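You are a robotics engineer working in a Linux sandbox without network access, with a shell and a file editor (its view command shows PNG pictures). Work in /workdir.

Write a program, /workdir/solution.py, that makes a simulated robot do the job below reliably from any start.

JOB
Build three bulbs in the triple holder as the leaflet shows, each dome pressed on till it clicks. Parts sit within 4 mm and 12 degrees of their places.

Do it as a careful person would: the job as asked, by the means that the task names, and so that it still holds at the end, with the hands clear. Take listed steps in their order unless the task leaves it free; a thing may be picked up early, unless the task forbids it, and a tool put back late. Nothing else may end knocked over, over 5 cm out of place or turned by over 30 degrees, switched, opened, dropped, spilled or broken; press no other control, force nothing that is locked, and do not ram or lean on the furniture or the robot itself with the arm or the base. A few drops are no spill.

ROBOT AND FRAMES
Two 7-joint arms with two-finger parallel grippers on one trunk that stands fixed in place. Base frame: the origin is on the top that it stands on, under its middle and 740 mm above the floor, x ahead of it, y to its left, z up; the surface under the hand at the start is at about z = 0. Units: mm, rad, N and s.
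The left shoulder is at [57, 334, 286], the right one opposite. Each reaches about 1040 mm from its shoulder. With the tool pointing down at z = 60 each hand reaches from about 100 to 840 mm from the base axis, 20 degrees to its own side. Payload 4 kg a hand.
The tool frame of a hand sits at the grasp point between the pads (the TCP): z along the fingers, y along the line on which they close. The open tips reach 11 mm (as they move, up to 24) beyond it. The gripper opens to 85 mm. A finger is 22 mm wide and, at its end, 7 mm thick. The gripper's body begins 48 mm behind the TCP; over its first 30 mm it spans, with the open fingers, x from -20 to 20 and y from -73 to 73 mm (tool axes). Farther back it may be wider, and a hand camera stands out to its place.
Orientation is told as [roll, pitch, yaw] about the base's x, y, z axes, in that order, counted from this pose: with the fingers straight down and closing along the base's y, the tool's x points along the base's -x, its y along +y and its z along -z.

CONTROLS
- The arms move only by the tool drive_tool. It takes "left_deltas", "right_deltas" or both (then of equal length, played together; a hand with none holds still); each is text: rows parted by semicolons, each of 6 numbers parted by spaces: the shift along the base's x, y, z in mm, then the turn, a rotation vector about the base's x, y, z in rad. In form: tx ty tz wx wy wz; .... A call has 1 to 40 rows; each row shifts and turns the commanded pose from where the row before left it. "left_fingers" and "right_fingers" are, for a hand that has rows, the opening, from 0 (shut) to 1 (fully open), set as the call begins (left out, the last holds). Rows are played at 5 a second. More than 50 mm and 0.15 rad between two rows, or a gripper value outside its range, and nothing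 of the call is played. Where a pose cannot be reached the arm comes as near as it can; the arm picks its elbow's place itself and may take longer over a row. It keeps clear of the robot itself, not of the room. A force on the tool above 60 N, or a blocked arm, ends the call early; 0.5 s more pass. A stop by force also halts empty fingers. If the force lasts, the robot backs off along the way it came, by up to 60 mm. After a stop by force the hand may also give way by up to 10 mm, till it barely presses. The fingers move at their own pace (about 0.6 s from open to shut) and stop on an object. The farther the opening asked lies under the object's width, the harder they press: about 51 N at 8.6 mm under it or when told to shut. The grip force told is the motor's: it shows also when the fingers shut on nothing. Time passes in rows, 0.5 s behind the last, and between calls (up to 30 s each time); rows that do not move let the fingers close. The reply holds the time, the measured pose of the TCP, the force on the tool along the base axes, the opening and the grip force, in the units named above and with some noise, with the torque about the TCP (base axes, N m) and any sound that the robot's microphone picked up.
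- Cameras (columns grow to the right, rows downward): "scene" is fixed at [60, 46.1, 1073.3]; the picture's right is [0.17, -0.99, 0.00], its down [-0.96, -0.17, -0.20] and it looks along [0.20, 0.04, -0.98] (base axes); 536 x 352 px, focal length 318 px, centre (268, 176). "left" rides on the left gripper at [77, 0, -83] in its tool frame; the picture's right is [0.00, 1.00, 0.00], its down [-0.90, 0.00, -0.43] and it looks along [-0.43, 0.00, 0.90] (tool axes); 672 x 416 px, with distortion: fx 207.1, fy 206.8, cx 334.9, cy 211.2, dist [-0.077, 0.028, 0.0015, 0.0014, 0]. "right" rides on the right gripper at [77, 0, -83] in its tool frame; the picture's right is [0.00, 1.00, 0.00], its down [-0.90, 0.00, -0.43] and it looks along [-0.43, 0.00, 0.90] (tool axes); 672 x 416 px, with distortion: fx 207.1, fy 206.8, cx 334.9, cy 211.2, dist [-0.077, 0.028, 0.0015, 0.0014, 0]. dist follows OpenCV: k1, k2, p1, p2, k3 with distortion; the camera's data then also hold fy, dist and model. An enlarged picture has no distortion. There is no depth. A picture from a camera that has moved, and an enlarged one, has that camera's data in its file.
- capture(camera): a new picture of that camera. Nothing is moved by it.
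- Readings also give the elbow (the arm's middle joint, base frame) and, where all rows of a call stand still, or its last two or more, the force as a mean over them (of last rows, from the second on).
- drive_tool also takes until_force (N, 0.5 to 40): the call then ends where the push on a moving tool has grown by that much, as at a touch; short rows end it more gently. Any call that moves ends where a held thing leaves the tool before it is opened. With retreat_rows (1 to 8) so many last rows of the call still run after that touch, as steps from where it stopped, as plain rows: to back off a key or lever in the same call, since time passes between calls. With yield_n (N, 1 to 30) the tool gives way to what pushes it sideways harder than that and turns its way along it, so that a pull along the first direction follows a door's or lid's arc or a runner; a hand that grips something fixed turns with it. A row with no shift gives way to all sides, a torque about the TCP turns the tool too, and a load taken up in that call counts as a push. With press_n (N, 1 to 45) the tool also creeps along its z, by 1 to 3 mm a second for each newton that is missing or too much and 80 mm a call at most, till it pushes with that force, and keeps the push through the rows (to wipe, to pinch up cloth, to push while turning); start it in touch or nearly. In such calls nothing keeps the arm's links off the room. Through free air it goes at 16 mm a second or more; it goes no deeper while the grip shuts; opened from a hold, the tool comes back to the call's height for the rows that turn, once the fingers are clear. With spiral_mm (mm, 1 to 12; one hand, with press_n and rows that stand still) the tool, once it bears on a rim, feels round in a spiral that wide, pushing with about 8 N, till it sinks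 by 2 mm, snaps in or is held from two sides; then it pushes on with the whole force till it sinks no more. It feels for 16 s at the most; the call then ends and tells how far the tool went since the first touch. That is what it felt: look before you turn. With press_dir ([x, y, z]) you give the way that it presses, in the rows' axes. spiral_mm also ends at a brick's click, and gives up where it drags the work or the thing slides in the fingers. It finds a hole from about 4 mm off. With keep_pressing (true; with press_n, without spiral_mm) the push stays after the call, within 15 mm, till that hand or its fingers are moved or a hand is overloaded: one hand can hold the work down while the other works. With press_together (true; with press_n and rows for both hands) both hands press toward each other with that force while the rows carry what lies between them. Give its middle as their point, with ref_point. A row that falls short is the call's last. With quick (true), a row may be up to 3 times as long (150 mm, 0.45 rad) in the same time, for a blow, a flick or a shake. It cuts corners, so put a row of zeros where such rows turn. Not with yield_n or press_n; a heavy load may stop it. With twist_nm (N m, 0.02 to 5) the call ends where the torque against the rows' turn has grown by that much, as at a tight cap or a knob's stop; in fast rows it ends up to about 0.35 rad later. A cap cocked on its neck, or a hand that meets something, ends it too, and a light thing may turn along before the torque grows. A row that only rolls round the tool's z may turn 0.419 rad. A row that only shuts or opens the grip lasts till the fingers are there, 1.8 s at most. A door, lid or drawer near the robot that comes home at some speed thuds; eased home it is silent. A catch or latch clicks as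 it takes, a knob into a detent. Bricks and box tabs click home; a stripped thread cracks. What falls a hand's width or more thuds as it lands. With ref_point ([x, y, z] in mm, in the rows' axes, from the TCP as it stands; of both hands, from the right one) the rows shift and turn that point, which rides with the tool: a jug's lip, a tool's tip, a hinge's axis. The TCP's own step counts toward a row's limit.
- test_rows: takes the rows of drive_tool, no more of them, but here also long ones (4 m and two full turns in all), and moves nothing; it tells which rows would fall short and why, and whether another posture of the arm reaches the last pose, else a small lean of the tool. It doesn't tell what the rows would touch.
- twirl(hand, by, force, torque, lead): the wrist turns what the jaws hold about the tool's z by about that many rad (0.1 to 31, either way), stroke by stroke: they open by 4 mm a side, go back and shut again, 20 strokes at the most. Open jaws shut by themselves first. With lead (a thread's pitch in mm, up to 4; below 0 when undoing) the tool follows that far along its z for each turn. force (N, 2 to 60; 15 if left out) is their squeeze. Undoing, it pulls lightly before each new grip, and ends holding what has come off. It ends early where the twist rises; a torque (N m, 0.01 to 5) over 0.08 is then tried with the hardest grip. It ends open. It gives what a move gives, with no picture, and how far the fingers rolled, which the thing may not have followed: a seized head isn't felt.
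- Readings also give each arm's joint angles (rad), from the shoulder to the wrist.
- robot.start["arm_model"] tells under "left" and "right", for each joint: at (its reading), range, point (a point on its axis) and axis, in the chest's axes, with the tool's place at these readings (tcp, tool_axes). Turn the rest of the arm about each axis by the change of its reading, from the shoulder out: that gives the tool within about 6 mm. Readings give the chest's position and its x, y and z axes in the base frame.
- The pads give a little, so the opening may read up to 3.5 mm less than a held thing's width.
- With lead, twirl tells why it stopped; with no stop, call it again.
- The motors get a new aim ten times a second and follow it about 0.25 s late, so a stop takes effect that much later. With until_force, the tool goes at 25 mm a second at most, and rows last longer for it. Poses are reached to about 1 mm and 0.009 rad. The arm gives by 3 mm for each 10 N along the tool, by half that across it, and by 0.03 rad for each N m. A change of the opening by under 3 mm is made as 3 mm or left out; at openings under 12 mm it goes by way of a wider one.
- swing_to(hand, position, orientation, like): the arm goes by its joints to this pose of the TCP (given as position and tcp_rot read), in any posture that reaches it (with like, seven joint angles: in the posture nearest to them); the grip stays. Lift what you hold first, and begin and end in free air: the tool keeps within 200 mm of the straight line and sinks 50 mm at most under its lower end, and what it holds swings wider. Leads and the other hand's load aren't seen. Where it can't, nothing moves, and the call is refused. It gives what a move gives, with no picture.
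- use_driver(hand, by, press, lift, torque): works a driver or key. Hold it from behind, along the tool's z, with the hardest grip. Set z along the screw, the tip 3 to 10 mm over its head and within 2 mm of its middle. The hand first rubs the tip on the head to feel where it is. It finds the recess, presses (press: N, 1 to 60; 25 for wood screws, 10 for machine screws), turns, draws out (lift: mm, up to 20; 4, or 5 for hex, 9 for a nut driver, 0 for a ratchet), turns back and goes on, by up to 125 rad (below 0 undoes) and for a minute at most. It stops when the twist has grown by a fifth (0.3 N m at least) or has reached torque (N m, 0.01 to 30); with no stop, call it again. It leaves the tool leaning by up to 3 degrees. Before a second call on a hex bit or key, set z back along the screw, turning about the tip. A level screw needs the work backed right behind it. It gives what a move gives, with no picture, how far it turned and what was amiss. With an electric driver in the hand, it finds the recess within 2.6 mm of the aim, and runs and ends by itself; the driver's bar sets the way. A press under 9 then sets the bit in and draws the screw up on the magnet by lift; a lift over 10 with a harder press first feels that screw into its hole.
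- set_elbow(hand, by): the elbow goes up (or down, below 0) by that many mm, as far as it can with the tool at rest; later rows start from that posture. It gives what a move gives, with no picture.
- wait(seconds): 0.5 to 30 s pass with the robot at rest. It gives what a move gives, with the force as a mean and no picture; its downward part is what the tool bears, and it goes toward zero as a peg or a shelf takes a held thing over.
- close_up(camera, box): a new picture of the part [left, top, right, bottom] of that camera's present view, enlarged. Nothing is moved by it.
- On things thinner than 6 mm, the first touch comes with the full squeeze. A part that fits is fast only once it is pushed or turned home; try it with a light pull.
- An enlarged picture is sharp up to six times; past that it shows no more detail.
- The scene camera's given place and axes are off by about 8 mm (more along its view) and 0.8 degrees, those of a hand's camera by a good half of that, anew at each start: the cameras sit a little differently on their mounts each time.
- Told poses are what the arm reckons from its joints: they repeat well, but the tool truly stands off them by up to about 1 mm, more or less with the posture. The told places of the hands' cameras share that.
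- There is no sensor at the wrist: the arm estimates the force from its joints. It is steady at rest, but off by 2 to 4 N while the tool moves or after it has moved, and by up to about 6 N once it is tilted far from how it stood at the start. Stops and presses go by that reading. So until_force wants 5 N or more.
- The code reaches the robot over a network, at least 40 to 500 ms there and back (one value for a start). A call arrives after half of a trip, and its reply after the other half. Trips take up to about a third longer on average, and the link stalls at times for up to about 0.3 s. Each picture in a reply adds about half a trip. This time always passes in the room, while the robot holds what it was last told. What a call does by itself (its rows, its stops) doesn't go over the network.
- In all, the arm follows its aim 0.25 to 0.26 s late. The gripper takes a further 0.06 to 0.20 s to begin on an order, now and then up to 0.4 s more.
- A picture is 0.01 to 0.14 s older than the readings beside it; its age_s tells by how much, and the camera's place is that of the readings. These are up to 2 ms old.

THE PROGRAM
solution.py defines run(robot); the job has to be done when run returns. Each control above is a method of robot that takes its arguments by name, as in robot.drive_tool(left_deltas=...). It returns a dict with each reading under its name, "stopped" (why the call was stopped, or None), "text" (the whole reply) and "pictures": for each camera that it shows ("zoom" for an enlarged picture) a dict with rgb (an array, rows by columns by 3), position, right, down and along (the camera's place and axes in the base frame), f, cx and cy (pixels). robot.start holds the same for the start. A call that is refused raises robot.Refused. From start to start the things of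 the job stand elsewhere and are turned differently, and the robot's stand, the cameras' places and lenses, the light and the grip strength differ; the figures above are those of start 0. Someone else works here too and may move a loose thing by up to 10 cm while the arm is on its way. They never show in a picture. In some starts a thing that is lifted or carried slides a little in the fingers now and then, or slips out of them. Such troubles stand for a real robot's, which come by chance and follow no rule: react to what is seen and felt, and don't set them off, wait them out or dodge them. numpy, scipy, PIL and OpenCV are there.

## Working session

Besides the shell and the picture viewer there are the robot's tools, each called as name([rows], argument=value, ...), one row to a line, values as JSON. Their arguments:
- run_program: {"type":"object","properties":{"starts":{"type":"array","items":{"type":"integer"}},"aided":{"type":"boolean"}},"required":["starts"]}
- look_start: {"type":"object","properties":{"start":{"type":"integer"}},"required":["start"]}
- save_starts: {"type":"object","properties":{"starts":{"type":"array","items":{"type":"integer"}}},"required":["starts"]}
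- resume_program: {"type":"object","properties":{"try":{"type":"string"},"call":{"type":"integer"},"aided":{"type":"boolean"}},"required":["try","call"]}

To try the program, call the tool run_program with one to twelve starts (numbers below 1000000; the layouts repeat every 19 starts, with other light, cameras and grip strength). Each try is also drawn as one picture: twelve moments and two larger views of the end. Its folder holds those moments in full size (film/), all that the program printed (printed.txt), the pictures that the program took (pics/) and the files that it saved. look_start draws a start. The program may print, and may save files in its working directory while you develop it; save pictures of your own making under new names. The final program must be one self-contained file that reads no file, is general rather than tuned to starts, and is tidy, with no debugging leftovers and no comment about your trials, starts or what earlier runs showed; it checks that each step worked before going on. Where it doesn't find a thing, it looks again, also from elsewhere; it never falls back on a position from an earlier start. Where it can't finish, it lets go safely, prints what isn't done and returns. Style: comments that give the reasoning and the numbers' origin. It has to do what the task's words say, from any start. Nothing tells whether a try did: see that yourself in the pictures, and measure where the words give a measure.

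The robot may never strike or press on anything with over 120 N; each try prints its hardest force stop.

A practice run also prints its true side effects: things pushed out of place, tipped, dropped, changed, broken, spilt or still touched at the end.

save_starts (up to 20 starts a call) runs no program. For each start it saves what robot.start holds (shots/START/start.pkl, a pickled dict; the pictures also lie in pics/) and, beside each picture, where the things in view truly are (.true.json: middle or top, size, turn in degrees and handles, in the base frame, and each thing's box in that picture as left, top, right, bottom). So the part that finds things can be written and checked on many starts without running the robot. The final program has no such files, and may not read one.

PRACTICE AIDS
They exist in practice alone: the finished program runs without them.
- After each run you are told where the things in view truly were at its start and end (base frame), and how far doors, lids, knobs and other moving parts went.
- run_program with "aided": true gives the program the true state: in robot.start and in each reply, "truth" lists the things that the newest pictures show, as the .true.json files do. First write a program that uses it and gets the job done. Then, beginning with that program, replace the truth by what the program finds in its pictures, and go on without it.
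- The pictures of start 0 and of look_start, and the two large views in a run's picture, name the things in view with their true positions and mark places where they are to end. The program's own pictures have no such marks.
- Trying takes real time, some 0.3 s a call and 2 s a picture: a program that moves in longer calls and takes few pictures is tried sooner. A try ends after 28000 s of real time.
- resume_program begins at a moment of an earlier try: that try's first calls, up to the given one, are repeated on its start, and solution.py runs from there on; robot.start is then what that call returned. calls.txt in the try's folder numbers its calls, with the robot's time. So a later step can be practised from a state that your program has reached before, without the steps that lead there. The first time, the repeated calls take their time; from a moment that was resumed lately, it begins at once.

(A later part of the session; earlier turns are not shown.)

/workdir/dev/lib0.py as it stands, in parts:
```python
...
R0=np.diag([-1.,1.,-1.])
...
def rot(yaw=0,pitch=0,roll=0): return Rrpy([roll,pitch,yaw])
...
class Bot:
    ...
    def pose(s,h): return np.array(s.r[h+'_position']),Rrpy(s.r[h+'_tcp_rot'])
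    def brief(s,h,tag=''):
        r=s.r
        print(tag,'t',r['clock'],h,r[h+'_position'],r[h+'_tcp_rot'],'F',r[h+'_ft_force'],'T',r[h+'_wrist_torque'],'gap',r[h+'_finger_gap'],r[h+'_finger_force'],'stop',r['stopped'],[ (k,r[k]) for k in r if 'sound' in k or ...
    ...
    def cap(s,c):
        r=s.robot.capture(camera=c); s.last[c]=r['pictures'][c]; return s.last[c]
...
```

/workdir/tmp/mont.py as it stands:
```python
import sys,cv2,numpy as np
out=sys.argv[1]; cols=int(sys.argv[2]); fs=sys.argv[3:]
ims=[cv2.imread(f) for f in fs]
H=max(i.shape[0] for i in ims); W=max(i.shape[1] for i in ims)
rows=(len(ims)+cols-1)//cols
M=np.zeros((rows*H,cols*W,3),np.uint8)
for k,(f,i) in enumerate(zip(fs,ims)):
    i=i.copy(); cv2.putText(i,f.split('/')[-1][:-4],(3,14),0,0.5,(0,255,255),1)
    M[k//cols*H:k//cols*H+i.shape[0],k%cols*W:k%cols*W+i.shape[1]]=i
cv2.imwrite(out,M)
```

run_program(starts=[0], aided=true)

```text
start 0: the program ran to its end; ended at 56 s after 55 calls; force stops 0; side effects: none; picture: runs/005_start0/film.png
truly, at the start (base frame, mm): bulb housing middle [440.0, 64.0, 35.0], turned 79.0 degrees; lamp driver middle [440.0, -289.0, 19.0], turned -134.0 degrees; diode plate middle [450.0, -43.0, 8.0], turned -94.0 degrees; bulb housing middle [138.0, 12.0, 35.0], turned -98.0 degrees; lamp driver middle [467.0, -334.0, 19.0], turned -51.0 degrees; diode plate middle [367.0, -245.0, 8.0], turned -12.0 degrees; bulb housing middle [521.0, 177.0, 35.0], turned -133.0 degrees; diode plate middle [438.0, -236.0, 8.0], turned 152.0 degrees; bulb dome middle [406.0, -130.0, 16.0], turned 134.0 degrees; bulb dome middle [428.0, 140.0, 16.0], turned -179.0 degrees; bulb dome middle [439.0, 335.0, 16.0], turned 93.0 degrees; leaflet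 middle [601.0, -101.0, 133.0], turned -91.0 degrees; housing board middle [260.0, 220.0, 11.0], turned -90.0 degrees; driver board block middle [250.0, -350.0, 9.0], turned -90.0 degrees
truly, at the end (base frame, mm): bulb housing middle [440.0, 64.0, 35.0], turned 79.0 degrees; lamp driver middle [440.0, -289.0, 19.0], turned -134.0 degrees; diode plate middle [450.0, -43.0, 8.0], turned -94.0 degrees; bulb housing middle [138.0, 12.0, 35.0], turned -98.0 degrees; lamp driver middle [467.0, -334.0, 19.0], turned -51.0 degrees; diode plate middle [367.0, -245.0, 8.0], turned -12.0 degrees; bulb housing middle [521.0, 177.0, 35.0], turned -133.0 degrees; lamp driver middle [185.0, -191.0, 19.0], turned 170.0 degrees; diode plate middle [438.0, -236.0, 8.0], turned 152.0 degrees; bulb dome middle [406.0, -130.0, 16.0], turned 134.0 degrees; bulb dome middle [428.0, 140.0, 16.0], turned -179.0 degrees; bulb dome middle [439.0, 335.0, 16.0], turned 93.0 degrees; housing board middle [260.0, 220.0, 11.0], turned -90.0 degrees; driver board block middle [250.0, -350.0, 9.0], turned -90.0 degrees; leaflet middle [601.0, -101.0, 133.0], turned -91.0 degrees
6.7, -79.8, 200.9] [0.003, -0.002, -0.002] F [-0.4, -0.8, -2.3] T [0.26, -0.17, -0.04] gap 85.2 0.0 stop None []
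 ->[ 400. -310.  200.] t 31.4 right [399.3, -309.6, 200.3] [0.005, 0.0, -0.002] F [-0.1, 0.4, -1.8] T [0.08, -0.2, -0.03] gap 85.2 0.0 stop None []
 ->[ 430. -300.   70.] t 33.6 right [430.3, -299.8, 71.2] [0.002, -0.002, -0.002] F [-0.9, 0.9, -0.1] T [0.06, -0.3, -0.08] gap 85.2 0.1 stop None []
 ->[ 430. -300.  120.] t 35.1 right [430.0, -299.9, 121.1] [0.002, 0.0, -0.002] F [-0.7, 1.4, -0.7] T [-0.15, -0.29, -0.14] gap 85.2 0.0 stop None []
 ->[ 262. -191.  120.] t 37.7 right [261.6, -190.3, 120.3] [0.002, -0.002, -0.002] F [-1.6, 0.0, 1.3] T [0.03, -0.44, -0.08] gap 85.2 0.1 stop None []
 ->[ 262. -191.   70.] t 38.7 right [261.9, -190.2, 69.8] [0.0, 0.0, -0.002] F [-0.2, 0.0, -0.1] T [-0.06, 0.0, -0.14] gap 85.2 0.1 stop None []
 ->[ 262. -191.  150.] t 40.2 right [262.1, -190.8, 150.5] [0.003, -0.002, -0.002] F [-1.9, 1.0, -1.4] T [-0.14, -0.49, -0.16] gap 85.2 0.1 stop None []
 ->[ 400. -350.  250.] t 42.0 right [399.8, -349.9, 250.1] [0.007, 0.003, -0.002] F [-1.3, 0.9, -0.8] T [-0.28, -0.4, -0.09] gap 85.2 0.0 stop None []
 ->[215.  12. 200.] t 44.8 left [214.6, 11.5, 199.6] [0.002, -0.002, 0.002] F [-0.3, -0.6, 0.1] T [0.27, 0.05, -0.01] gap 85.2 0.0 stop None []
 ->[215.  12.  90.] t 46.2 left [214.0, 11.2, 89.3] [0.0, 0.0, 0.0] F [0.5, -0.1, 1.5] T [0.11, 0.13, -0.03] gap 85.2 0.1 stop None []
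 ->[188.  12. 100.] t 47.4 left [187.6, 11.3, 99.1] [-0.002, -0.004, 0.002] F [-0.4, 0.2, 0.4] T [0.17, -0.04, -0.01] gap 85.2 0.0 stop None []
 ->[215.  40. 100.] t 48.5 left [214.7, 39.2, 99.9] [-0.003, 0.0, 0.0] F [0.3, 0.0, 0.0] T [0.05, 0.1, 0.1] gap 85.2 0.1 stop None []
 ->[400. 335. 200.] t 51.7 left [399.6, 334.7, 199.7] [-0.002, 0.0, 0.0] F [-0.8, 0.5, 1.1] T [-0.08, -0.08, -0.08] gap 85.2 0.2 stop None []
   TEXT: ['left hand out of reach, approached as far as the arm can: row 5 (row 5: joint 4 at its end (1 is at the shoulder); short by 19.0 mm and 0.122 rad)', "left joints allow a turn about the tool's z of: [1.571, -4.363]", 'hardest press of base, trunk or arm so far: 72 N', 'stops so far: 1'] [-0.969, 0.567, -1.292, 2.529, 1.714, 0.606, 1.419]
 ->[400. 335.  70.] t 54.0 left [399.9, 333.7, 125.4] [-0.002, -0.454, 0.0] F [-0.3, 1.4, -2.8] T [-0.07, -0.06, -0.01] gap 85.2 0.1 stop None []
 ->[400. 335. 200.] t 56.2 left [399.6, 335.2, 199.5] [-0.005, -0.005, 0.0] F [-0.7, -1.0, -0.3] T [0.31, -0.08, 0.1] gap 85.2 0.1 stop None []
```

```bash
cd /workdir; P=runs/005_start0; head -28 $P/printed.txt | cut -c1-900; python3 tmp/mont.py tmp/a.png 2 $P/s_side2.png $P/s_top1.png $P/s_top2.png $P/d_top.png $P/d1.png $P/h_top.png  $P/h_top2.png $P/h_top3.png
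```

```text
 ->[ 400. -300.  300.] t 1.4 right [399.6, -299.6, 299.5] [0.002, -0.003, 0.0] F [-0.4, 1.0, -0.1] T [0.07, -0.32, -0.07] gap 85.2 0.1 stop None []
dict_keys(['stopped', 'text', 'clock', 'left_position', 'left_tcp_rot', 'left_ft_force', 'left_wrist_torque', 'left_finger_gap', 'left_finger_force', 'left_joint angles', 'left_elbow', 'right_position', 'right_tcp_rot', 'right_ft_force', 'right_wrist_torque', 'right_finger_gap', 'right_finger_force', 'right_joint angles', 'right_elbow', "right joints allow a turn about the tool's z of", 'chest position', 'chest axes', 'truth', 'pictures'])
zero ->[ 400. -300.  300.] t 2.2 right [399.9, -299.7, 299.5] [0.0, 0.0, 0.0] F [-0.5, 0.6, -0.2] T [0.14, -0.35, -0.07] gap 85.2 0.0 stop None []
zero ->[ 400. -300.  300.] t 3.0 right [399.9, -299.7, 299.4] [0.0, 0.0, 0.0] F [-0.6, 0.6, -0.2] T [0.13, -0.34, -0.08] gap 85.2 0.0 stop None []
small ->[ 400.5 -299.5  300. ] t 3.8 right [399.9, -299.7, 299.5] [0.0, 0.0, 0.0] F [-0.5, 0.6, -0.2] T [0.14, -0.34, -0.08] gap 85.2 0.1 stop None []
small ->[ 401. -299.  300.] t 4.6 right [401.2, -298.5, 300.0] [0.0, 0.002, 0.0] F [-1.2, -0.5, -0.6] T [0.23, -0.5, -0.08] gap 85.2 0.1 stop None []
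small ->[ 401.5 -298.5  300. ] t 5.5 right [401.0, -299.0, 300.1] [0.0, 0.0, 0.0] F [-1.1, -0.3, -0.6] T [0.22, -0.45, -0.07] gap 85.2 0.1 stop None []
small ->[ 401. -299.  300.] t 6.3 right [401.0, -299.0, 300.1] [0.0, 0.0, 0.0] F [-1.1, -0.3, -0.6] T [0.23, -0.46, -0.1] gap 85.2 0.1 stop None []
small ->[ 400.5 -299.5  300. ] t 7.1 right [400.2, -299.0, 300.3] [0.0, 0.0, 0.0] F [-0.7, -0.6, -0.7] T [0.28, -0.39, -0.08] gap 85.2 0.0 stop None []
small ->[ 400. -300.  300.] t 7.9 right [400.2, -300.4, 300.3] [0.0, 0.0, 0.0] F [-1.2, -0.4, -1.1] T [0.24, -0.48, -0.08] gap 85.2 0.1 stop None []
small ->[ 402. -298.  300.] t 8.7 right [402.1, -297.3, 300.1] [0.0, 0.002, 0.0] F [-1.1, -1.5, -1.3] T [0.35, -0.49, -0.06] gap 85.2 0.0 stop None []
small ->[ 400. -300.  300.] t 9.5 right [400.4, -300.1, 300.0] [0.0, 0.0, 0.0] F [-0.4, -0.8, -1.5] T [0.32, -0.34, -0.11] gap 85.2 0.1 stop None []
wait t 12.1 right [400.3, -300.1, 300.0] [0.0, 0.0, 0.0] F [-0.4, -0.9, -1.4] T [0.33, -0.33, -0.11] gap 85.2 0.0 stop None []
{'stopped': None, 'text': 'every row is in reach', 'every row is in reach': '', 'truth': [{'name': 'bulb housing', 'centre': [440.0, 64.0, 35.0], 'size': [54.0, 54.0, 70.0], 'yaw': 79.0, 'tilt': 0, 'foot_top_z': [0.0, 71.0]}, {'name': 'lamp driver', 'centre': [440.0, -289.0, 19.0], 'size': [16.0, 10.0, 38.0], 'yaw': -134.0, 'tilt': 0, 'foot_top_z': [0.0, 38.0]}, {'name': 'diode plate', 'centre': [450.0, -43.0, 8.0], 'size': [42.0, 42.0, 16.0], 'yaw': -94.0, 'tilt': 0, 'foot_top_z': [0.0, 16.0]}, {'name': 'bulb housing', 'centre': [138.0, 12.0, 35.0], 'size': [54.0, 54.0, 70.0], 'yaw': -98.0, 'tilt': 0, 'foot_top_z': [0.0, 71.0]}, {'name': 'lamp driver', 'centre': [467.0, -334.0, 19.0], 'size': [16.0, 10.0, 38.0], 'yaw': -51.0, 'tilt': 0, 'foot_top_z': [0.0, 38.0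]}, {'name': 'diode plate', 'centre': [367.0, -245.0, 8.0], 'size': [42.0, 42.0, 16.0], 'yaw': -12.0, 'tilt': 0, 'foot_top_z': [
{'stopped': None, 'text': "right hand would fall short: row 1 (row 1: the arm would meet the robot's body; short by 186.0 mm and 0.0 rad; no clear posture reaches the last pose from here)", 'right hand would fall short': "row 1 (row 1: the arm would meet the robot's body; short by 186.0 mm and 0.0 rad; no clear posture reaches the last pose from here)", 'truth': [{'name': 'bulb housing', 'centre': [440.0, 64.0, 35.0], 'size': [54.0, 54.0, 70.0], 'yaw': 79.0, 'tilt': 0, 'foot_top_z': [0.0, 71.0]}, {'name': 'lamp driver', 'centre': [440.0, -289.0, 19.0], 'size': [16.0, 10.0, 38.0], 'yaw': -134.0, 'tilt': 0, 'foot_top_z': [0.0, 38.0]}, {'name': 'diode plate', 'centre': [450.0, -43.0, 8.0], 'size': [42.0, 42.0, 16.0], 'yaw': -94.0, 'tilt': 0, 'foot_top_z': [0.0, 16.0]}, {'name': 'bulb housing', 'centre': [138.0, 12.0, 35.0], 'size': [54.0, 54.0, 70.0], 'yaw': -98.0, 'tilt': 0, 'foot_top_z': 
{'stopped': None, 'text': 'right hand would fall short: row 1, 2 (row 1: joint 6, 7 at its end (1 is at the shoulder); short by 2.0 mm and 1.676 rad; another posture of the arm reaches the last pose)', 'right hand would fall short': 'row 1, 2 (row 1: joint 6, 7 at its end (1 is at the shoulder); short by 2.0 mm and 1.676 rad; another posture of the arm reaches the last pose)', 'truth': [{'name': 'bulb housing', 'centre': [440.0, 64.0, 35.0], 'size': [54.0, 54.0, 70.0], 'yaw': 79.0, 'tilt': 0, 'foot_top_z': [0.0, 71.0]}, {'name': 'lamp driver', 'centre': [440.0, -289.0, 19.0], 'size': [16.0, 10.0, 38.0], 'yaw': -134.0, 'tilt': 0, 'foot_top_z': [0.0, 38.0]}, {'name': 'diode plate', 'centre': [450.0, -43.0, 8.0], 'size': [42.0, 42.0, 16.0], 'yaw': -94.0, 'tilt': 0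, 'foot_top_z': [0.0, 16.0]}, {'name': 'bulb housing', 'centre': [138.0, 12.0, 35.0], 'size': [54.0, 54.0, 70.0], 'yaw': -98.0, '
 ->[ 300. -160.  200.] t 15.9 right [300.5, -159.4, 200.8] [-0.002, -0.002, 1.574] F [-1.2, -1.2, 0.6] T [0.31, -0.44, -0.1] gap 85.2 0.2 stop None []
   TEXT: ["right joints allow a turn about the tool's z of: [6.283, -0.175]", 'the right forearm leant on something, up to 72 N', 'hardest press of base, trunk or arm so far: 72 N', 'stops so far: 1', 'stopped in row 5 (right hand): the arm was blocked (forearm on something outside); the commanded pose is now the measured one'] [-0.77, 1.555, -2.002, 2.452, 1.299, 1.339, 2.991]
 ->[ 300. -190.  110.] t 18.6 right [301.1, -187.5, 111.7] [-0.007, -0.496, 1.583] F [-1.4, 0.1, -0.4] T [-0.06, -0.48, -0.21] gap 85.2 0.1 stop stopped in row 5 (right hand): the arm was blocked (forearm on something outside); the commanded pose is now the measured one []
 ->[ 300. -190.  150.] t 20.6 right [300.2, -189.7, 150.4] [0.003, 0.002, 1.569] F [-0.1, 0.1, -1.3] T [-0.14, -0.33, -0.09] gap 85.2 0.0 stop None []
 ->[300.  -3.  90.] t 23.0 right [300.6, -3.5, 90.5] [0.002, -0.002, 1.571] F [-0.8, 1.3, -2.0] T [-0.17, -0.23, -0.07] gap 85.2 0.2 stop None []
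 ->[377. -80.  90.] t 27.5 right [376.1, -80.0, 90.3] [0.002, -0.002, -0.002] F [-1.0, 0.1, -0.8] T [0.02, -0.23, 0.14] gap 85.2 0.1 stop None []
 ->[377. -80. 200.] t 29.1 right [376.7, -79.8, 200.9] [0.003, -0.002, -0.002] F [-0.4, -0.8, -2.3] T [0.26, -0.17, -0.04] gap 85.2 0.0 stop None []
 ->[ 400. -310.  200.] t 31.4 right [399.3, -309.6, 200.3] [0.005, 0.0, -0.002] F [-0.1, 0.4, -1.8] T [0.08, -0.2, -0.03] gap 85.2 0.0 stop None []
 ->[ 430. -300.   70.] t 33.6 right [430.3, -299.8, 71.2] [0.002, -0.002, -0.002] F [-0.9, 0.9, -0.1] T [0.06, -0.3, -0.08] gap 85.2 0.1 stop None []
 ->[ 430. -300.  120.] t 35.1 right [430.0, -299.9, 121.1] [0.002, 0.0, -0.002] F [-0.7, 1.4, -0.7] T [-0.15, -0.29, -0.14] gap 85.2 0.0 stop None []
 ->[ 262. -191.  120.] t 37.7 right [261.6, -190.3, 120.3] [0.002, -0.002, -0.002] F [-1.6, 0.0, 1.3] T [0.03, -0.44, -0.08] gap 85.2 0.1 stop None []
 ->[ 262. -191.   70.] t 38.7 right [261.9, -190.2, 69.8] [0.0, 0.0, -0.002] F [-0.2, 0.0, -0.1] T [-0.06, 0.0, -0.14] gap 85.2 0.1 stop None []
```

View /workdir/tmp/a.png

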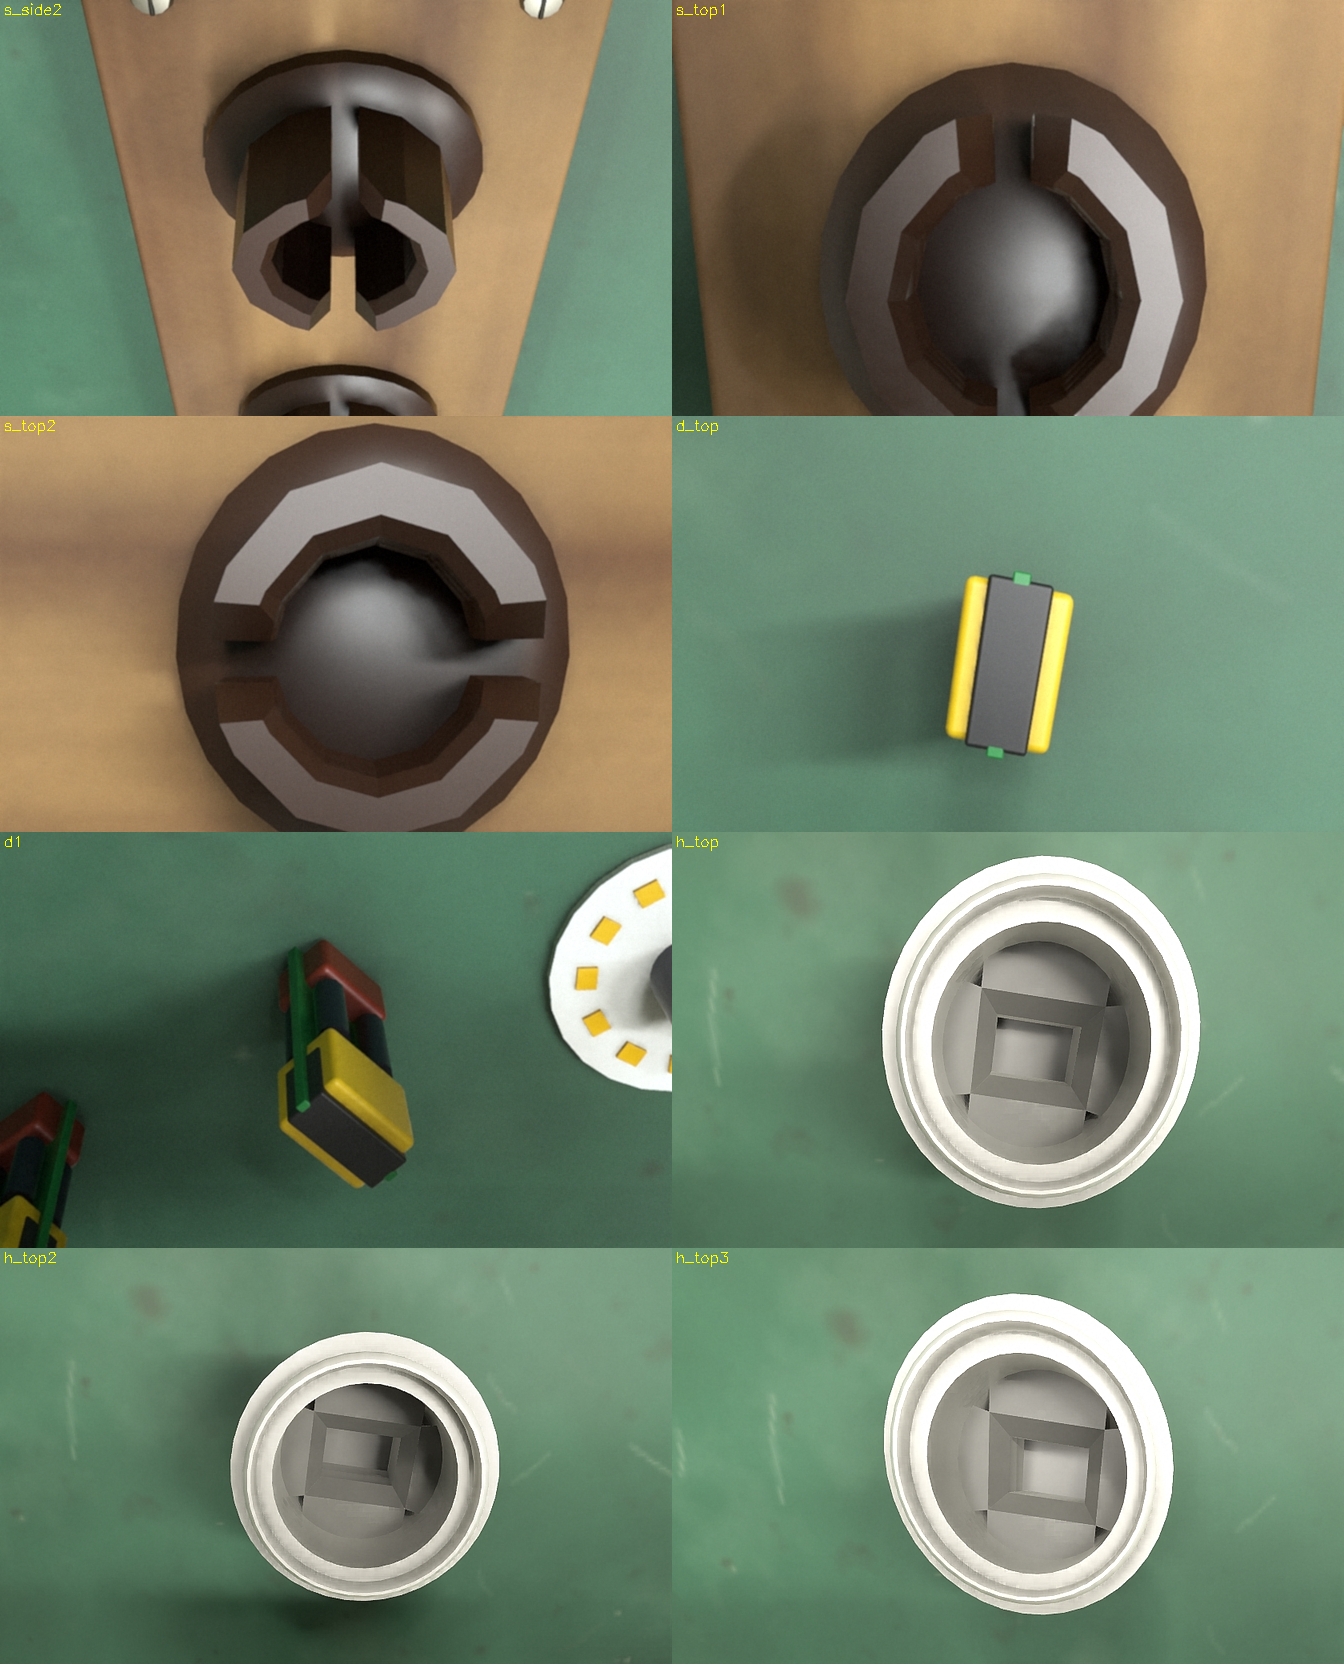

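```bash
cd /workdir
cat > tmp/k.py <<'E'
import pickle,numpy as np
from scipy.spatial.transform import Rotation as Rot
np.set_printoptions(precision=3,suppress=True,linewidth=150)
def fk(m,q):
    R=np.eye(3);t=np.zeros(3);P=[];A=[]
    for i in range(7):
        a=np.array(m['axis'][i]);a/=np.linalg.norm(a);p=np.array(m['point'][i])
        P.append(R@p+t);A.append(R@a)
        Q=Rot.from_rotvec(a*(q[i]-m['at'][i])).as_matrix()
        t=R@(p-Q@p)+t;R=R@Q
    return np.array(P),np.array(A),R@m['tcp']+t,R@np.array(m['tool_axes']).T
for s in range(19):
    st=pickle.load(open(f'shots/{s}/start.pkl','rb'))
    print(s,st['left_joint angles'],st['right_joint angles'])
for s in (0,1):
  st=pickle.load(open(f'shots/{s}/start.pkl','rb'))
  for h in('left','right'):
    P,A,t,R=fk(st['arm_model'][h],np.zeros(7)); print(h);print(np.c_[P+st['chest position'],A]);print(t+st['chest position']);print(R)
E
python3 tmp/k.py
```

```text
0 [-0.599, 0.473, -1.154, 1.487, 0.433, 1.459, 2.58] [-0.33, 0.518, -0.946, 1.438, 0.421, 1.398, 2.515]
1 [0.236, 0.63, -0.531, 1.049, 0.302, 1.532, 2.45] [-2.244, -0.756, -1.319, 1.77, -0.728, 1.593, -2.147]
2 [0.424, 0.215, -0.307, 1.557, 0.065, 1.381, 2.403] [-0.752, 0.73, -1.501, 1.679, 0.737, 1.443, 2.3]
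3 [-0.077, 0.325, -0.639, 1.689, 0.206, 1.196, 2.532] [-0.548, 0.379, -1.258, 1.562, 0.361, 1.464, 2.414]
4 [-0.209, 0.25, -0.717, 1.634, 0.169, 1.321, 2.608] [0.178, 0.405, -0.525, 1.442, 0.202, 1.351, 2.424]
5 [-0.15, 0.246, -0.623, 1.707, 0.154, 1.239, 2.637] [-0.093, 0.379, -0.717, 1.679, 0.267, 1.185, 2.449]
6 [0.019, 0.3, 0.623, 1.684, -0.185, 1.216, -2.498] [0.824, 0.393, -0.002, 1.408, 0.0, 1.339, 2.316]
7 [-0.639, 0.607, -1.127, 1.447, 0.55, 1.428, 2.648] [0.164, 0.346, -0.487, 1.393, 0.161, 1.443, 2.494]
8 [0.077, 0.246, 0.405, 1.447, -0.096, 1.468, -2.813] [0.321, 0.473, -0.421, 1.447, 0.197, 1.26, 2.381]
9 [0.363, 0.436, -0.337, 1.4, 0.143, 1.328, 2.435] [-0.873, 0.668, -1.58, 1.637, 0.668, 1.524, 2.395]
10 [-0.855, 0.438, -1.34, 1.511, 0.428, 1.525, 2.662] [0.456, 0.424, -0.199, 1.398, 0.082, 1.328, 2.484]
11 [0.29, 0.515, 0.995, 1.501, -0.436, 1.361, -2.405] [0.723, 0.314, -0.059, 1.457, 0.019, 1.37, 2.36]
12 [0.335, 0.412, -0.358, 1.37, 0.143, 1.384, 2.449] [0.625, 0.508, 1.129, 1.508, -0.461, 1.417, -2.616]
13 [-0.209, 0.326, -0.887, 1.421, 0.253, 1.511, 2.475] [-0.656, 0.557, -1.347, 1.452, 0.543, 1.553, 2.478]
14 [-0.045, 0.396, -0.696, 1.651, 0.269, 1.194, 2.429] [-0.719, 0.724, -1.475, 1.66, 0.728, 1.44, 2.302]
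15 [0.623, 0.56, -0.209, 0.932, 0.112, 1.658, 2.349] [0.124, 0.524, 0.829, 1.377, -0.384, 1.405, -2.44]
16 [-0.002, 0.311, -0.625, 1.443, 0.183, 1.447, 2.517] [-0.681, 0.55, -1.363, 1.454, 0.538, 1.56, 2.491]
17 [-0.119, 0.309, -0.745, 1.475, 0.209, 1.438, 2.51] [-0.421, 0.686, -1.129, 1.405, 0.616, 1.431, 2.442]
18 [0.333, 0.239, 0.714, 1.799, -0.169, 1.166, -2.709] [0.75, 0.354, -0.051, 1.48, 0.019, 1.309, 2.339]
left
[[  59.9    329.9    157.4      0.       0.      -1.   ]
 [  59.906  335.225  285.7      0.       1.       0.   ]
 [  59.872  341.618  496.138   -0.       0.       1.   ]
 [  59.789  335.234  706.504    0.       1.      -0.   ]
 [  59.812  328.927  914.995   -0.       0.       1.   ]
 [  59.769  328.788 1020.922    0.       1.      -0.   ]
 [  59.758  328.577 1188.422   -0.       0.       1.   ]]
[  59.762  328.583 1330.423]
[[-1. -0. -0.]
 [ 0. -1.  0.]
 [-0.  0.  1.]]
right
[[  59.9   -330.1    157.4      0.       0.       1.   ]
 [  59.947 -335.476  285.7     -0.       1.       0.   ]
 [  59.888 -341.903  496.038    0.       0.      -1.   ]
 [  59.91  -335.471  706.427   -0.       1.       0.   ]
 [  59.889 -329.145  914.83     0.       0.      -1.   ]
 [  59.857 -328.994 1020.757   -0.       1.       0.   ]
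 [  59.797 -328.828 1188.258    0.       0.      -1.   ]]
[  59.797 -328.792 1330.258]
[[-1. -0. -0.]
 [ 0. -1. -0.]
 [-0. -0.  1.]]
left
[[  60.     330.     157.2      0.       0.      -1.   ]
 [  60.052  335.36   285.5     -0.       1.       0.   ]
 [  59.991  341.745  495.935   -0.       0.       1.   ]
 [  59.962  335.41   706.283   -0.       1.      -0.   ]
 [  59.952  328.995  914.766   -0.      -0.       1.   ]
 [  59.977  328.76  1020.668    0.       1.       0.   ]
 [  59.97   328.668 1188.168   -0.       0.       1.   ]]
[  59.884  328.755 1330.168]
[[-1. -0. -0.]
 [ 0. -1.  0.]
 [-0.  0.  1.]]
right
[[  60.    -330.     157.2      0.       0.       1.   ]
 [  59.966 -335.404  285.5      0.       1.       0.   ]
 [  60.027 -341.779  495.88     0.       0.      -1.   ]
 [  60.033 -335.363  706.28    -0.       1.       0.   ]
 [  60.052 -329.066  914.684    0.       0.      -1.   ]
 [  60.    -328.889 1020.693   -0.       1.       0.   ]
 [  60.051 -328.687 1188.193    0.       0.      -1.   ]]
[  60.017 -328.641 1330.194]
[[-1.  0. -0.]
 [-0. -1. -0.]
 [-0. -0.  1.]]
```

```bash
cd /workdir; cat > dev/kin.py <<'E'

SH={'left':np.array([60,330,285.6]),'right':np.array([60,-330,285.6])}
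L1,L2,L3=420.8,314.4,309.5
def wrap(a): return (a+np.pi)%(2*np.pi)-np.pi
def Rz(a): return Rot.from_rotvec([0,0,a]).as_matrix()
def Ry(a): return Rot.from_rotvec([0,a,0]).as_matrix()
def ik(h,p,R,sw=0.):
    w=np.array(p)-L3*R[:,2]-SH[h]; d=np.linalg.norm(w)
    c=(d*d-L1*L1-L2*L2)/(2*L1*L2)
    if abs(c)>1: return None
    q4=np.arccos(c); u=w/d
    up=np.array([0,0,1.])-u[2]*u; up/=np.linalg.norm(up)
    side=np.cross(up,u)
    al=np.arccos((d*d+L1*L1-L2*L2)/(2*L1*d))
    n=np.cos(sw)*up+np.sin(sw)*side
    e=np.cos(al)*u+np.sin(al)*n
    y=np.cross(n,u); x=np.cross(y,e)
    A=np.c_[x,y,e]
    a1,a2,a3=Rot.from_matrix(A).as_euler('ZYZ')
    B=(A@Ry(q4)).T@R@Rz(np.pi)
    a5,a6,a7=Rot.from_matrix(B).as_euler('ZYZ')
    s=1 if h=='left' else -1
    return np.array([-s*a1,a2,s*a3,q4,s*a5,a6,s*a7])
def swing(b,h,p,R,sw=0.,tag=''):
    q=ik(h,p,R,sw)
    rpy=Rot.from_matrix(R@R0.T).as_euler('xyz')
    try:
        b.r=b.robot.swing_to(hand=h,position=[float(v) for v in p],orientation=[float(v) for v in rpy],like=[float(v) for v in q])
    except b.robot.Refused as e:
        print('REFUSED',tag,p,e); return False
    b.cmd[h]=(np.array(p,float),R); b.brief(h,'swing'+tag); print('   want',q.round(2),'got',b.r[h+'_joint angles'],b.r[h+'_elbow'], extra(b.r))
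    return True
def extra(r): return [l for l in r['text'].split('\n') if not l.startswith(('left_','right_','chest','clock'))]
def polar(b,h,p,rel,tag=''):
    """rel: yaw counted from camera-outward"""
    p0,Q=b.cmd[h]; S=SH[h]; p=np.array(p,float)
    def pol(p): return np.array([np.hypot(*(p-S)[:2]),np.arctan2(p[1]-S[1],p[0]-S[0]),p[2]])
    a,c=pol(p0),pol(p)
    y0=Rot.from_matrix(Q@R0.T).as_euler('xyz')[2]; r0=wrap(y0-a[1]-np.pi)
    L=np.hypot(np.hypot(c[0]-a[0],c[2]-a[2]),max(a[0],c[0])*(c[1]-a[1]))
    n=int(max(np.ceil(L/40),np.ceil(abs(rel-r0+c[1]-a[1])/0.13),1))
    rows=[];pp,QQ=p0,Q
    for k in range(1,n+1):
        t=k/n; m=a+(c-a)*t
        pn=np.array([S[0]+m[0]*np.cos(m[1]),S[1]+m[0]*np.sin(m[1]),m[2]]); Qn=rot(m[1]+np.pi+r0+(rel-r0)*t)
        rows.append(' '.join(f'{v:.5f}' for v in list(pn-pp)+list(Rot.from_matrix(Qn@QQ.T).as_rotvec()))); pp,QQ=pn,Qn
    for k in range(0,n,40):
        b.r=b.robot.drive_tool(**{h+'_deltas':';'.join(rows[k:k+40])})
    b.cmd[h]=(pp,QQ)
    m,M=b.pose(h)
    if np.linalg.norm(m-pp)>4 or Rot.from_matrix(M@QQ.T).magnitude()>0.03: b.cmd[h]=(m,M)
    b.brief(h,f'polar{tag} {p}'); print('   planar',ik(h,pp,QQ).round(2),'got',b.r[h+'_joint angles'],b.r[h+'_elbow'],extra(b.r))
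E
cat > dev/e3.py <<'E'
def run(robot):
    b=Bot(robot)
    swing(b,'left',(400,450,330),rot(np.pi))
    swing(b,'right',(400,-330,330),rot(np.pi))
    b.cap('right'); b.cap('left')
    polar(b,'right',(300,-80,300),0); b.cap('right')
    polar(b,'right',(300,-80,150),1.5)
    polar(b,'right',(300,-80,150),-1.5)
    polar(b,'right',(300,-80,150),-2.7)
    polar(b,'right',(150,50,200),0); b.cap('right')
    polar(b,'right',(52,132,200),0); b.cap('right')
    polar(b,'right',(52,132,60),0)
    polar(b,'right',(36,201,120),0)
    polar(b,'right',(36,201,60),0)
    polar(b,'right',(36,201,200),0)
    polar(b,'right',(400,-330,200),0)
    polar(b,'right',(130,-639,200),0); b.cap('right')
    polar(b,'right',(130,-639,30),0)
    polar(b,'right',(130,-639,200),0)
    polar(b,'right',(400,-500,300),0)
    polar(b,'left',(250,-100,200),0)
    polar(b,'left',(22,-152,200),0); b.cap('left')
    polar(b,'left',(22,-152,60),0)
    polar(b,'left',(19,-221,20),0); b.cap('scene')
    polar(b,'left',(61,-230,35),0)
    polar(b,'left',(61,-256,35),0); b.cap('scene')
    polar(b,'left',(90,-139,35),0)
    polar(b,'left',(90,-139,200),0)
E
cat dev/lib0.py dev/kin.py dev/e3.py > solution.py; python3 - <<'E'
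exec(open('/workdir/solution.py').read())
exec(open('/workdir/tmp/k.py').read().split('for s in')[0])
st=pickle.load(open('shots/0/start.pkl','rb'))
for h in SH:
  for sw in (0,0.5):
    q=ik(h,(300,50,100),rot(2.,0.2),sw); P,A,t,R=fk(st['arm_model'][h],q); print(q,t+st['chest position'],np.abs(R-rot(2.,0.2)).max(),P[3])
E
```

```text
[ 0.807  0.377  0.     2.248 -0.201  0.333  0.518] [298.876  48.934 100.178] 0.0001996482306847458 [170.949 221.738 391.249]
[ 0.084  0.564 -0.995  2.248  0.933  0.541 -0.621] [290.878  55.494 105.817] 0.00015257781645883206 [280.262 319.864 358.551]
[ 1.114  0.657 -0.     1.669  0.19   0.951 -2.376] [298.7    50.528 100.091] 0.00019318289154374169 [ 178.176 -101.857  333.241]
[ 1.559  0.771  0.733  1.669 -0.376  0.991 -1.871] [302.066  56.312  94.119] 0.0001949668985480879 [ 70.483 -33.95  298.918]
```

run_program(starts=[0])

```text
start 0: the program ran to its end; ended at 67 s after 34 calls; force stops 2, the hardest at 66 N; side effects: none; picture: runs/006_start0/film.png
truly, at the start (base frame, mm): bulb housing middle [440.0, 64.0, 35.0], turned 79.0 degrees; lamp driver middle [440.0, -289.0, 19.0], turned -134.0 degrees; diode plate middle [450.0, -43.0, 8.0], turned -94.0 degrees; bulb housing middle [138.0, 12.0, 35.0], turned -98.0 degrees; lamp driver middle [467.0, -334.0, 19.0], turned -51.0 degrees; diode plate middle [367.0, -245.0, 8.0], turned -12.0 degrees; bulb housing middle [521.0, 177.0, 35.0], turned -133.0 degrees; diode plate middle [438.0, -236.0, 8.0], turned 152.0 degrees; bulb dome middle [406.0, -130.0, 16.0], turned 134.0 degrees; bulb dome middle [428.0, 140.0, 16.0], turned -179.0 degrees; bulb dome middle [439.0, 335.0, 16.0], turned 93.0 degrees; leaflet middle [601.0, -101.0, 133.0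], turned -91.0 degrees; housing board middle [260.0, 220.0, 11.0], turned -90.0 degrees; driver board block middle [250.0, -350.0, 9.0], turned -90.0 degrees
truly, at the end (base frame, mm): bulb housing middle [440.0, 64.0, 35.0], turned 79.0 degrees; lamp driver middle [440.0, -289.0, 19.0], turned -134.0 degrees; diode plate middle [450.0, -43.0, 8.0], turned -94.0 degrees; bulb housing middle [138.0, 12.0, 35.0], turned -98.0 degrees; lamp driver middle [467.0, -334.0, 19.0], turned -51.0 degrees; diode plate middle [367.0, -245.0, 8.0], turned -12.0 degrees; bulb housing middle [521.0, 177.0, 35.0], turned -133.0 degrees; lamp driver middle [185.0, -191.0, 19.0], turned 170.0 degrees; diode plate middle [438.0, -236.0, 8.0], turned 152.0 degrees; bulb dome middle [406.0, -130.0, 16.0], turned 134.0 degrees; bulb dome middle [428.0, 140.0, 16.0], turned -179.0 degrees; bulb dome middle [439.0, 335.0, 16.0], turned 93.0 degrees; driver board block middle [250.0, -350.0, 9.0], turned -90.0 degrees
6] gap 85.2 0.1 stop None []
   planar [1.65 0.89 0.   1.45 0.   0.8  0.  ] got [1.363, 0.901, -0.494, 1.529, 0.522, 0.846, -0.403] [134.1, 10.0, 549.9] ["left hand out of reach, approached as far as the arm can: row 2 (row 2: the arm would meet the robot's body; short by 27.0 mm and 0.0 rad)", "left joints allow a turn about the tool's z of: [3.84, 0.0]", 'stops so far: 2, the hardest at 66 N']
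polar [  61. -230.   35.] t 64.3 left [20.0, -197.1, 34.3] [-0.002, 0.002, 1.496] F [-1.2, -0.4, 0.0] T [0.09, -0.13, 0.07] gap 85.2 0.0 stop None []
   planar [1.57 0.88 0.   1.41 0.   0.85 0.  ] got [1.363, 0.899, -0.494, 1.532, 0.522, 0.843, -0.405] [134.1, 11.1, 549.9] ["left hand out of reach, approached as far as the arm can: row 1 (row 1: the arm would meet the robot's body; short by 26.0 mm and 0.035 rad)", "left joints allow a turn about the tool's z of: [3.84, 0.0]", 'stops so far: 2, the hardest at 66 N']
polar [  61. -256.   35.] t 65.1 left [20.0, -197.1, 34.2] [-0.002, 0.002, 1.496] F [-1.2, -0.5, 0.0] T [0.1, -0.14, 0.07] gap 85.2 0.0 stop None []
   planar [ 1.57  0.93  0.    1.3  -0.    0.91  0.  ] got [1.363, 0.899, -0.494, 1.532, 0.522, 0.843, -0.405] [134.1, 11.1, 549.9] ["left hand out of reach, approached as far as the arm can: row 1 (row 1: the arm would meet the robot's body; short by 36.0 mm and 0.035 rad)", "left joints allow a turn about the tool's z of: [3.84, 0.0]", 'stops so far: 2, the hardest at 66 N']
polar [  90. -139.   35.] t 66.1 left [20.0, -197.1, 34.2] [-0.002, 0.002, 1.496] F [-1.2, -0.4, 0.1] T [0.08, -0.12, 0.05] gap 85.2 0.1 stop None []
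   planar [ 1.51  0.74 -0.    1.77  0.    0.64  0.  ] got [1.363, 0.899, -0.494, 1.532, 0.522, 0.843, -0.405] [134.1, 11.1, 549.9] ["left hand out of reach, approached as far as the arm can: row 1 (row 1: the arm would meet the robot's body; short by 31.0 mm and 0.052 rad)", "left joints allow a turn about the tool's z of: [3.84, 0.0]", 'stops so far: 2, the hardest at 66 N']
polar [  90. -139.  200.] t 66.9 left [20.0, -197.1, 34.2] [-0.002, 0.002, 1.496] F [-1.2, -0.5, 0.0] T [0.09, -0.13, 0.07] gap 85.2 0.0 stop None []
   planar [1.51 0.48 0.   1.59 0.   1.07 0.  ] got [1.363, 0.899, -0.494, 1.532, 0.522, 0.843, -0.405] [134.1, 11.1, 549.9] ["left hand out of reach, approached as far as the arm can: row 1 (row 1: the arm would meet the robot's body; short by 38.0 mm and 0.035 rad)", "left joints allow a turn about the tool's z of: [3.84, 0.0]", 'stops so far: 2, the hardest at 66 N']
```

```bash
cd /workdir; P=runs/006_start0; head -44 $P/printed.txt | sed -e 's/ F \[.*gap/ /' -e "s/joints allow a turn about the tool's z of//" | cut -c1-330; ls $P/pics | grep png | tr '\n' ' '; python3 tmp/mont.py tmp/a.png 2 $(ls $P/pics/*.png | tail -n +4)
```

```text
swing t 7.2 left [399.8, 450.2, 329.9] [0.0, 0.001, -3.138]  85.2 0.1 stop None []
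   want [-0.34  0.13 -0.    1.65  0.    1.37  0.34] got [-0.353, 0.126, -0.01, 1.651, 0.0, 1.365, 0.34] [107.0, 352.7, 703.0] []
swing t 15.2 right [400.3, -330.3, 330.1] [-0.002, -0.002, 3.14]  85.2 0.0 stop None []
   want [ 0.    0.08  0.    1.7  -0.    1.36 -0.  ] got [-0.099, 0.082, -0.103, 1.698, 0.007, 1.363, -0.003] [93.0, -338.9, 704.9] []
polar [300. -80. 300.] t 17.9 right [299.6, -79.5, 299.5] [0.002, -0.004, -2.334]  85.2 0.0 stop None []
   planar [ 0.81  0.11 -0.    1.76 -0.    1.27 -0.  ] got [0.452, 0.136, -0.403, 1.752, 0.058, 1.269, -0.063] [111.1, -312.1, 703.0] ["right : [2.967, -4.363]"]
polar [300. -80. 150.] t 21.1 right [299.4, -80.4, 149.3] [-0.003, 0.0, -0.836]  85.2 0.0 stop None []
   planar [ 0.81  0.31 -0.    2.07 -0.    0.77  1.5 ] got [0.33, 0.386, -0.611, 2.049, 0.304, 0.799, 1.183] [208.0, -286.0, 677.1] ["right : [5.934, -2.967]"]
polar [300. -80. 150.] t 26.6 right [299.7, -79.4, 149.2] [0.0, 0.0, 2.443]  85.2 0.1 stop None []
   planar [ 0.81  0.31 -0.    2.07  0.    0.77 -1.5 ] got [0.887, 0.312, 0.103, 2.068, -0.045, 0.764, -1.452] [145.9, -232.9, 686.0] ["right : [2.967, -5.934]"]
polar [300. -80. 150.] t 29.2 right [299.9, -79.8, 150.0] [-0.003, -0.003, 1.243]  85.2 0.1 stop None []
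   planar [ 0.81  0.31 -0.    2.07 -0.    0.77 -2.7 ] got [1.107, 0.316, 0.38, 2.079, -0.164, 0.77, -2.522] [124.9, -213.9, 685.1] ["right : [1.745, -6.283]"]
polar [150.  50. 200.] t 34.8 right [149.7, 50.7, 199.4] [0.002, -0.002, -1.8]  85.2 0.1 stop None []
   planar [ 1.34  0.31 -0.    1.85 -0.    0.98  0.  ] got [1.033, 0.351, -0.401, 1.838, 0.162, 0.988, -0.162] [137.9, -211.1, 682.2] ["right : [3.84, -4.363]"]
polar [ 52. 132. 200.] t 36.5 right [51.2, 132.8, 199.7] [0.0, -0.002, -1.552]  85.2 0.1 stop None []
   planar [ 1.59  0.46 -0.    1.62  0.    1.06  0.  ] got [1.281, 0.513, -0.463, 1.6, 0.25, 1.091, -0.22] [123.9, -136.1, 653.9] ["right : [3.491, -4.014]"]
polar [ 52. 132.  60.] t 38.3 right [51.4, 132.0, 59.4] [-0.002, -0.002, -1.554]  85.2 0.0 stop None []
   planar [ 1.59  0.68  0.    1.78 -0.    0.68  0.  ] got [1.346, 0.721, -0.37, 1.77, 0.367, 0.723, -0.321] [127.0, -62.0, 604.1] ["right : [3.316, -4.014]"]
polar [ 36. 201. 120.] t 39.5 right [41.8, 177.2, 99.4] [-0.002, 0.0, -1.536]  85.2 0.1 stop None []
   planar [ 1.62  0.7  -0.    1.47 -0.    0.97  0.  ] got [1.361, 0.731, -0.401, 1.573, 0.335, 0.908, -0.272] [124.0, -58.0, 601.0] ['right hand out of reach, approached as far as the arm can: row 3 (row 3: the arm would meet the other arm; short by 31.0 mm and 0.017 rad)', "right : [3.316, -3.84]"]
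polar [ 36. 201.  60.] t 40.3 right [41.3, 177.4, 98.0] [-0.002, 0.0, -1.536]  85.2 0.1 stop None []
   planar [1.62 0.79 0.   1.52 0.   0.83 0.  ] got [1.363, 0.735, -0.4, 1.571, 0.335, 0.904, -0.274] [124.0, -57.1, 599.9] ['right hand out of reach, approached as far as the arm can: row 1 (row 1: the arm would meet the other arm; short by 22.0 mm and 0.0 rad)', "right : [3.316, -3.84]"]
polar [ 36. 201. 200.] t 41.1 right [41.4, 177.4, 98.1] [-0.002, 0.0, -1.536]  85.2 0.0 stop None []
   planar [ 1.62  0.61  0.    1.35 -0.    1.18  0.  ] got [1.363, 0.733, -0.4, 1.571, 0.335, 0.904, -0.274] [124.0, -57.1, 599.9] ['right hand out of reach, approached as far as the arm can: row 1 (row 1: the arm would meet the other arm; short by 35.0 mm and 0.0 rad)', "right : [3.316, -3.84]"]
polar [ 400. -330.  200.] t 45.9 right [400.2, -330.1, 201.1] [0.0, 0.0, -3.14]  85.2 0.1 stop None []
   planar [0.   0.21 0.   2.   0.   0.93 0.  ] got [0.042, 0.208, 0.056, 2.0, -0.016, 0.934, 0.023] [147.0, -332.0, 697.0] ["right : [4.363, -4.363]"]
polar [ 130. -639.  200.] t 49.1 right [162.8, -618.0, 195.9] [0.086, 0.095, 1.99]  85.2 0.1 stop stopped in row 12 (right hand): the force on the tool passed its limit at 66 N (the readings are from after the stop); the commanded pose is now the measured one []
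   planar [-1.35  0.16 -0.    2.06  0.    0.92  0.  ] got [-0.592, 0.08, 0.597, 2.203, 0.052, 0.777, -0.005] [87.3, -356.0, 705.1] ["right : [4.712, -2.967]", 'stops so far: 1, the hardest at 66 N', 'stopped in row 12 (right hand): the force on the tool passed its limit at 66 N (the readings are from after the stop); the command
polar [ 130. -639.   30.] t 50.5 right [157.5, -615.8, 155.1] [0.012, 0.11, 1.951]  85.2 0.1 stop stopped in row 3 (right hand): the force on the tool passed its limit at 60 N (the readings are from after the stop); the commanded pose is now the measured one []
   planar [-1.35  0.57 -0.    2.28 -0.    0.29  0.  ] got [-0.805, 0.154, 0.494, 2.297, -0.127, 0.6, 0.199] [102.0, -382.8, 701.1] ["right : [4.712, -4.538]", 'stops so far: 2, the hardest at 66 N', 'stopped in row 3 (right hand): the force on the tool passed its limit at 60 N (the readings are from after the stop); the commande
polar [ 130. -639.  200.] t 51.6 right [132.6, -599.4, 187.6] [0.045, -0.07, 1.895]  85.2 0.0 stop None []
   planar [-1.35  0.16 -0.    2.06  0.    0.92  0.  ] got [-0.794, 0.152, 0.531, 2.15, -0.033, 0.925, 0.099] [101.9, -381.9, 701.1] ["right : [4.538, -2.967]", 'stops so far: 2, the hardest at 66 N']
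polar [ 400. -500.  300.] t 54.0 right [398.7, -537.6, 311.6] [-0.056, 0.037, 2.576]  85.2 0.1 stop None []
   planar [-0.46  0.19 -0.    1.67  0.    1.28 -0.  ] got [-0.429, 0.194, 0.208, 1.632, -0.103, 1.29, 0.094] [131.9, -368.9, 699.0] ["right : [3.316, -2.967]", 'stops so far: 2, the hardest at 66 N']
polar [ 250. -100.  200.] t 58.6 left [249.4, -100.4, 199.9] [0.0, 0.002, 1.993]  85.2 0.0 stop None []
   planar [ 1.15  0.48  0.    1.59  0.    1.07 -0.  ] got [0.836, 0.531, -0.492, 1.576, 0.272, 1.101, -0.244] [206.1, 178.0, 650.0] ["left : [4.014, -3.665]", 'stops so far: 2, the hardest at 66 N']
polar [  22. -152.  200.] t 60.5 left [21.3, -152.0, 200.9] [-0.003, 0.0, 1.494]  85.2 0.1 stop None []
   planar [ 1.65  0.51  0.    1.54 -0.    1.09  0.  ] got [1.258, 0.593, -0.639, 1.524, 0.377, 1.15, -0.323] [138.0, 111.0, 637.0] ["left : [4.014, -3.491]", 'stops so far: 2, the hardest at 66 N']
polar [  22. -152.   60.] t 62.3 left [21.5, -151.7, 60.3] [-0.002, 0.0, 1.496]  85.2 0.1 stop None []
   planar [ 1.65  0.71  0.    1.7  -0.    0.73  0.  ] got [1.326, 0.785, -0.518, 1.689, 0.51, 0.805, -0.433] [137.0, 44.9, 586.0] ["left : [4.014, -3.316]", 'stops so far: 2, the hardest at 66 N']
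polar [  19. -221.   20.] t 63.3 left [19.7, -197.3, 34.0] [-0.002, 0.0, 1.496]  85.2 0.1 stop None []
   planar [1.65 0.89 0.   1.45 0.   0.8  0.  ] got [1.363, 0.901, -0.494, 1.529, 0.522, 0.846, -0.403] [134.1, 10.0, 549.9] ["left hand out of reach, approached as far as the arm can: row 2 (row 2: the arm would meet the robot's body; short by 27.0 mm and 0.0 rad)", "left : [3.84, 0.0]", 'stops so far: 2, the hardest at 66 N']
polar [  61. -230.   35.] t 64.3 left [20.0, -197.1, 34.3] [-0.002, 0.002, 1.496]  85.2 0.0 stop None []
   planar [1.57 0.88 0.   1.41 0.   0.85 0.  ] got [1.363, 0.899, -0.494, 1.532, 0.522, 0.843, -0.405] [134.1, 11.1, 549.9] ["left hand out of reach, approached as far as the arm can: row 1 (row 1: the arm would meet the robot's body; short by 26.0 mm and 0.035 rad)", "left : [3.84, 0.0]", 'stops so far: 2, the hardest at 66 N']
000_left.png 000_right.png 000_scene.png 005_right.png 006_left.png 008_right.png 016_right.png 018_right.png 027_right.png 035_left.png 038_scene.png 041_scene.png 
```

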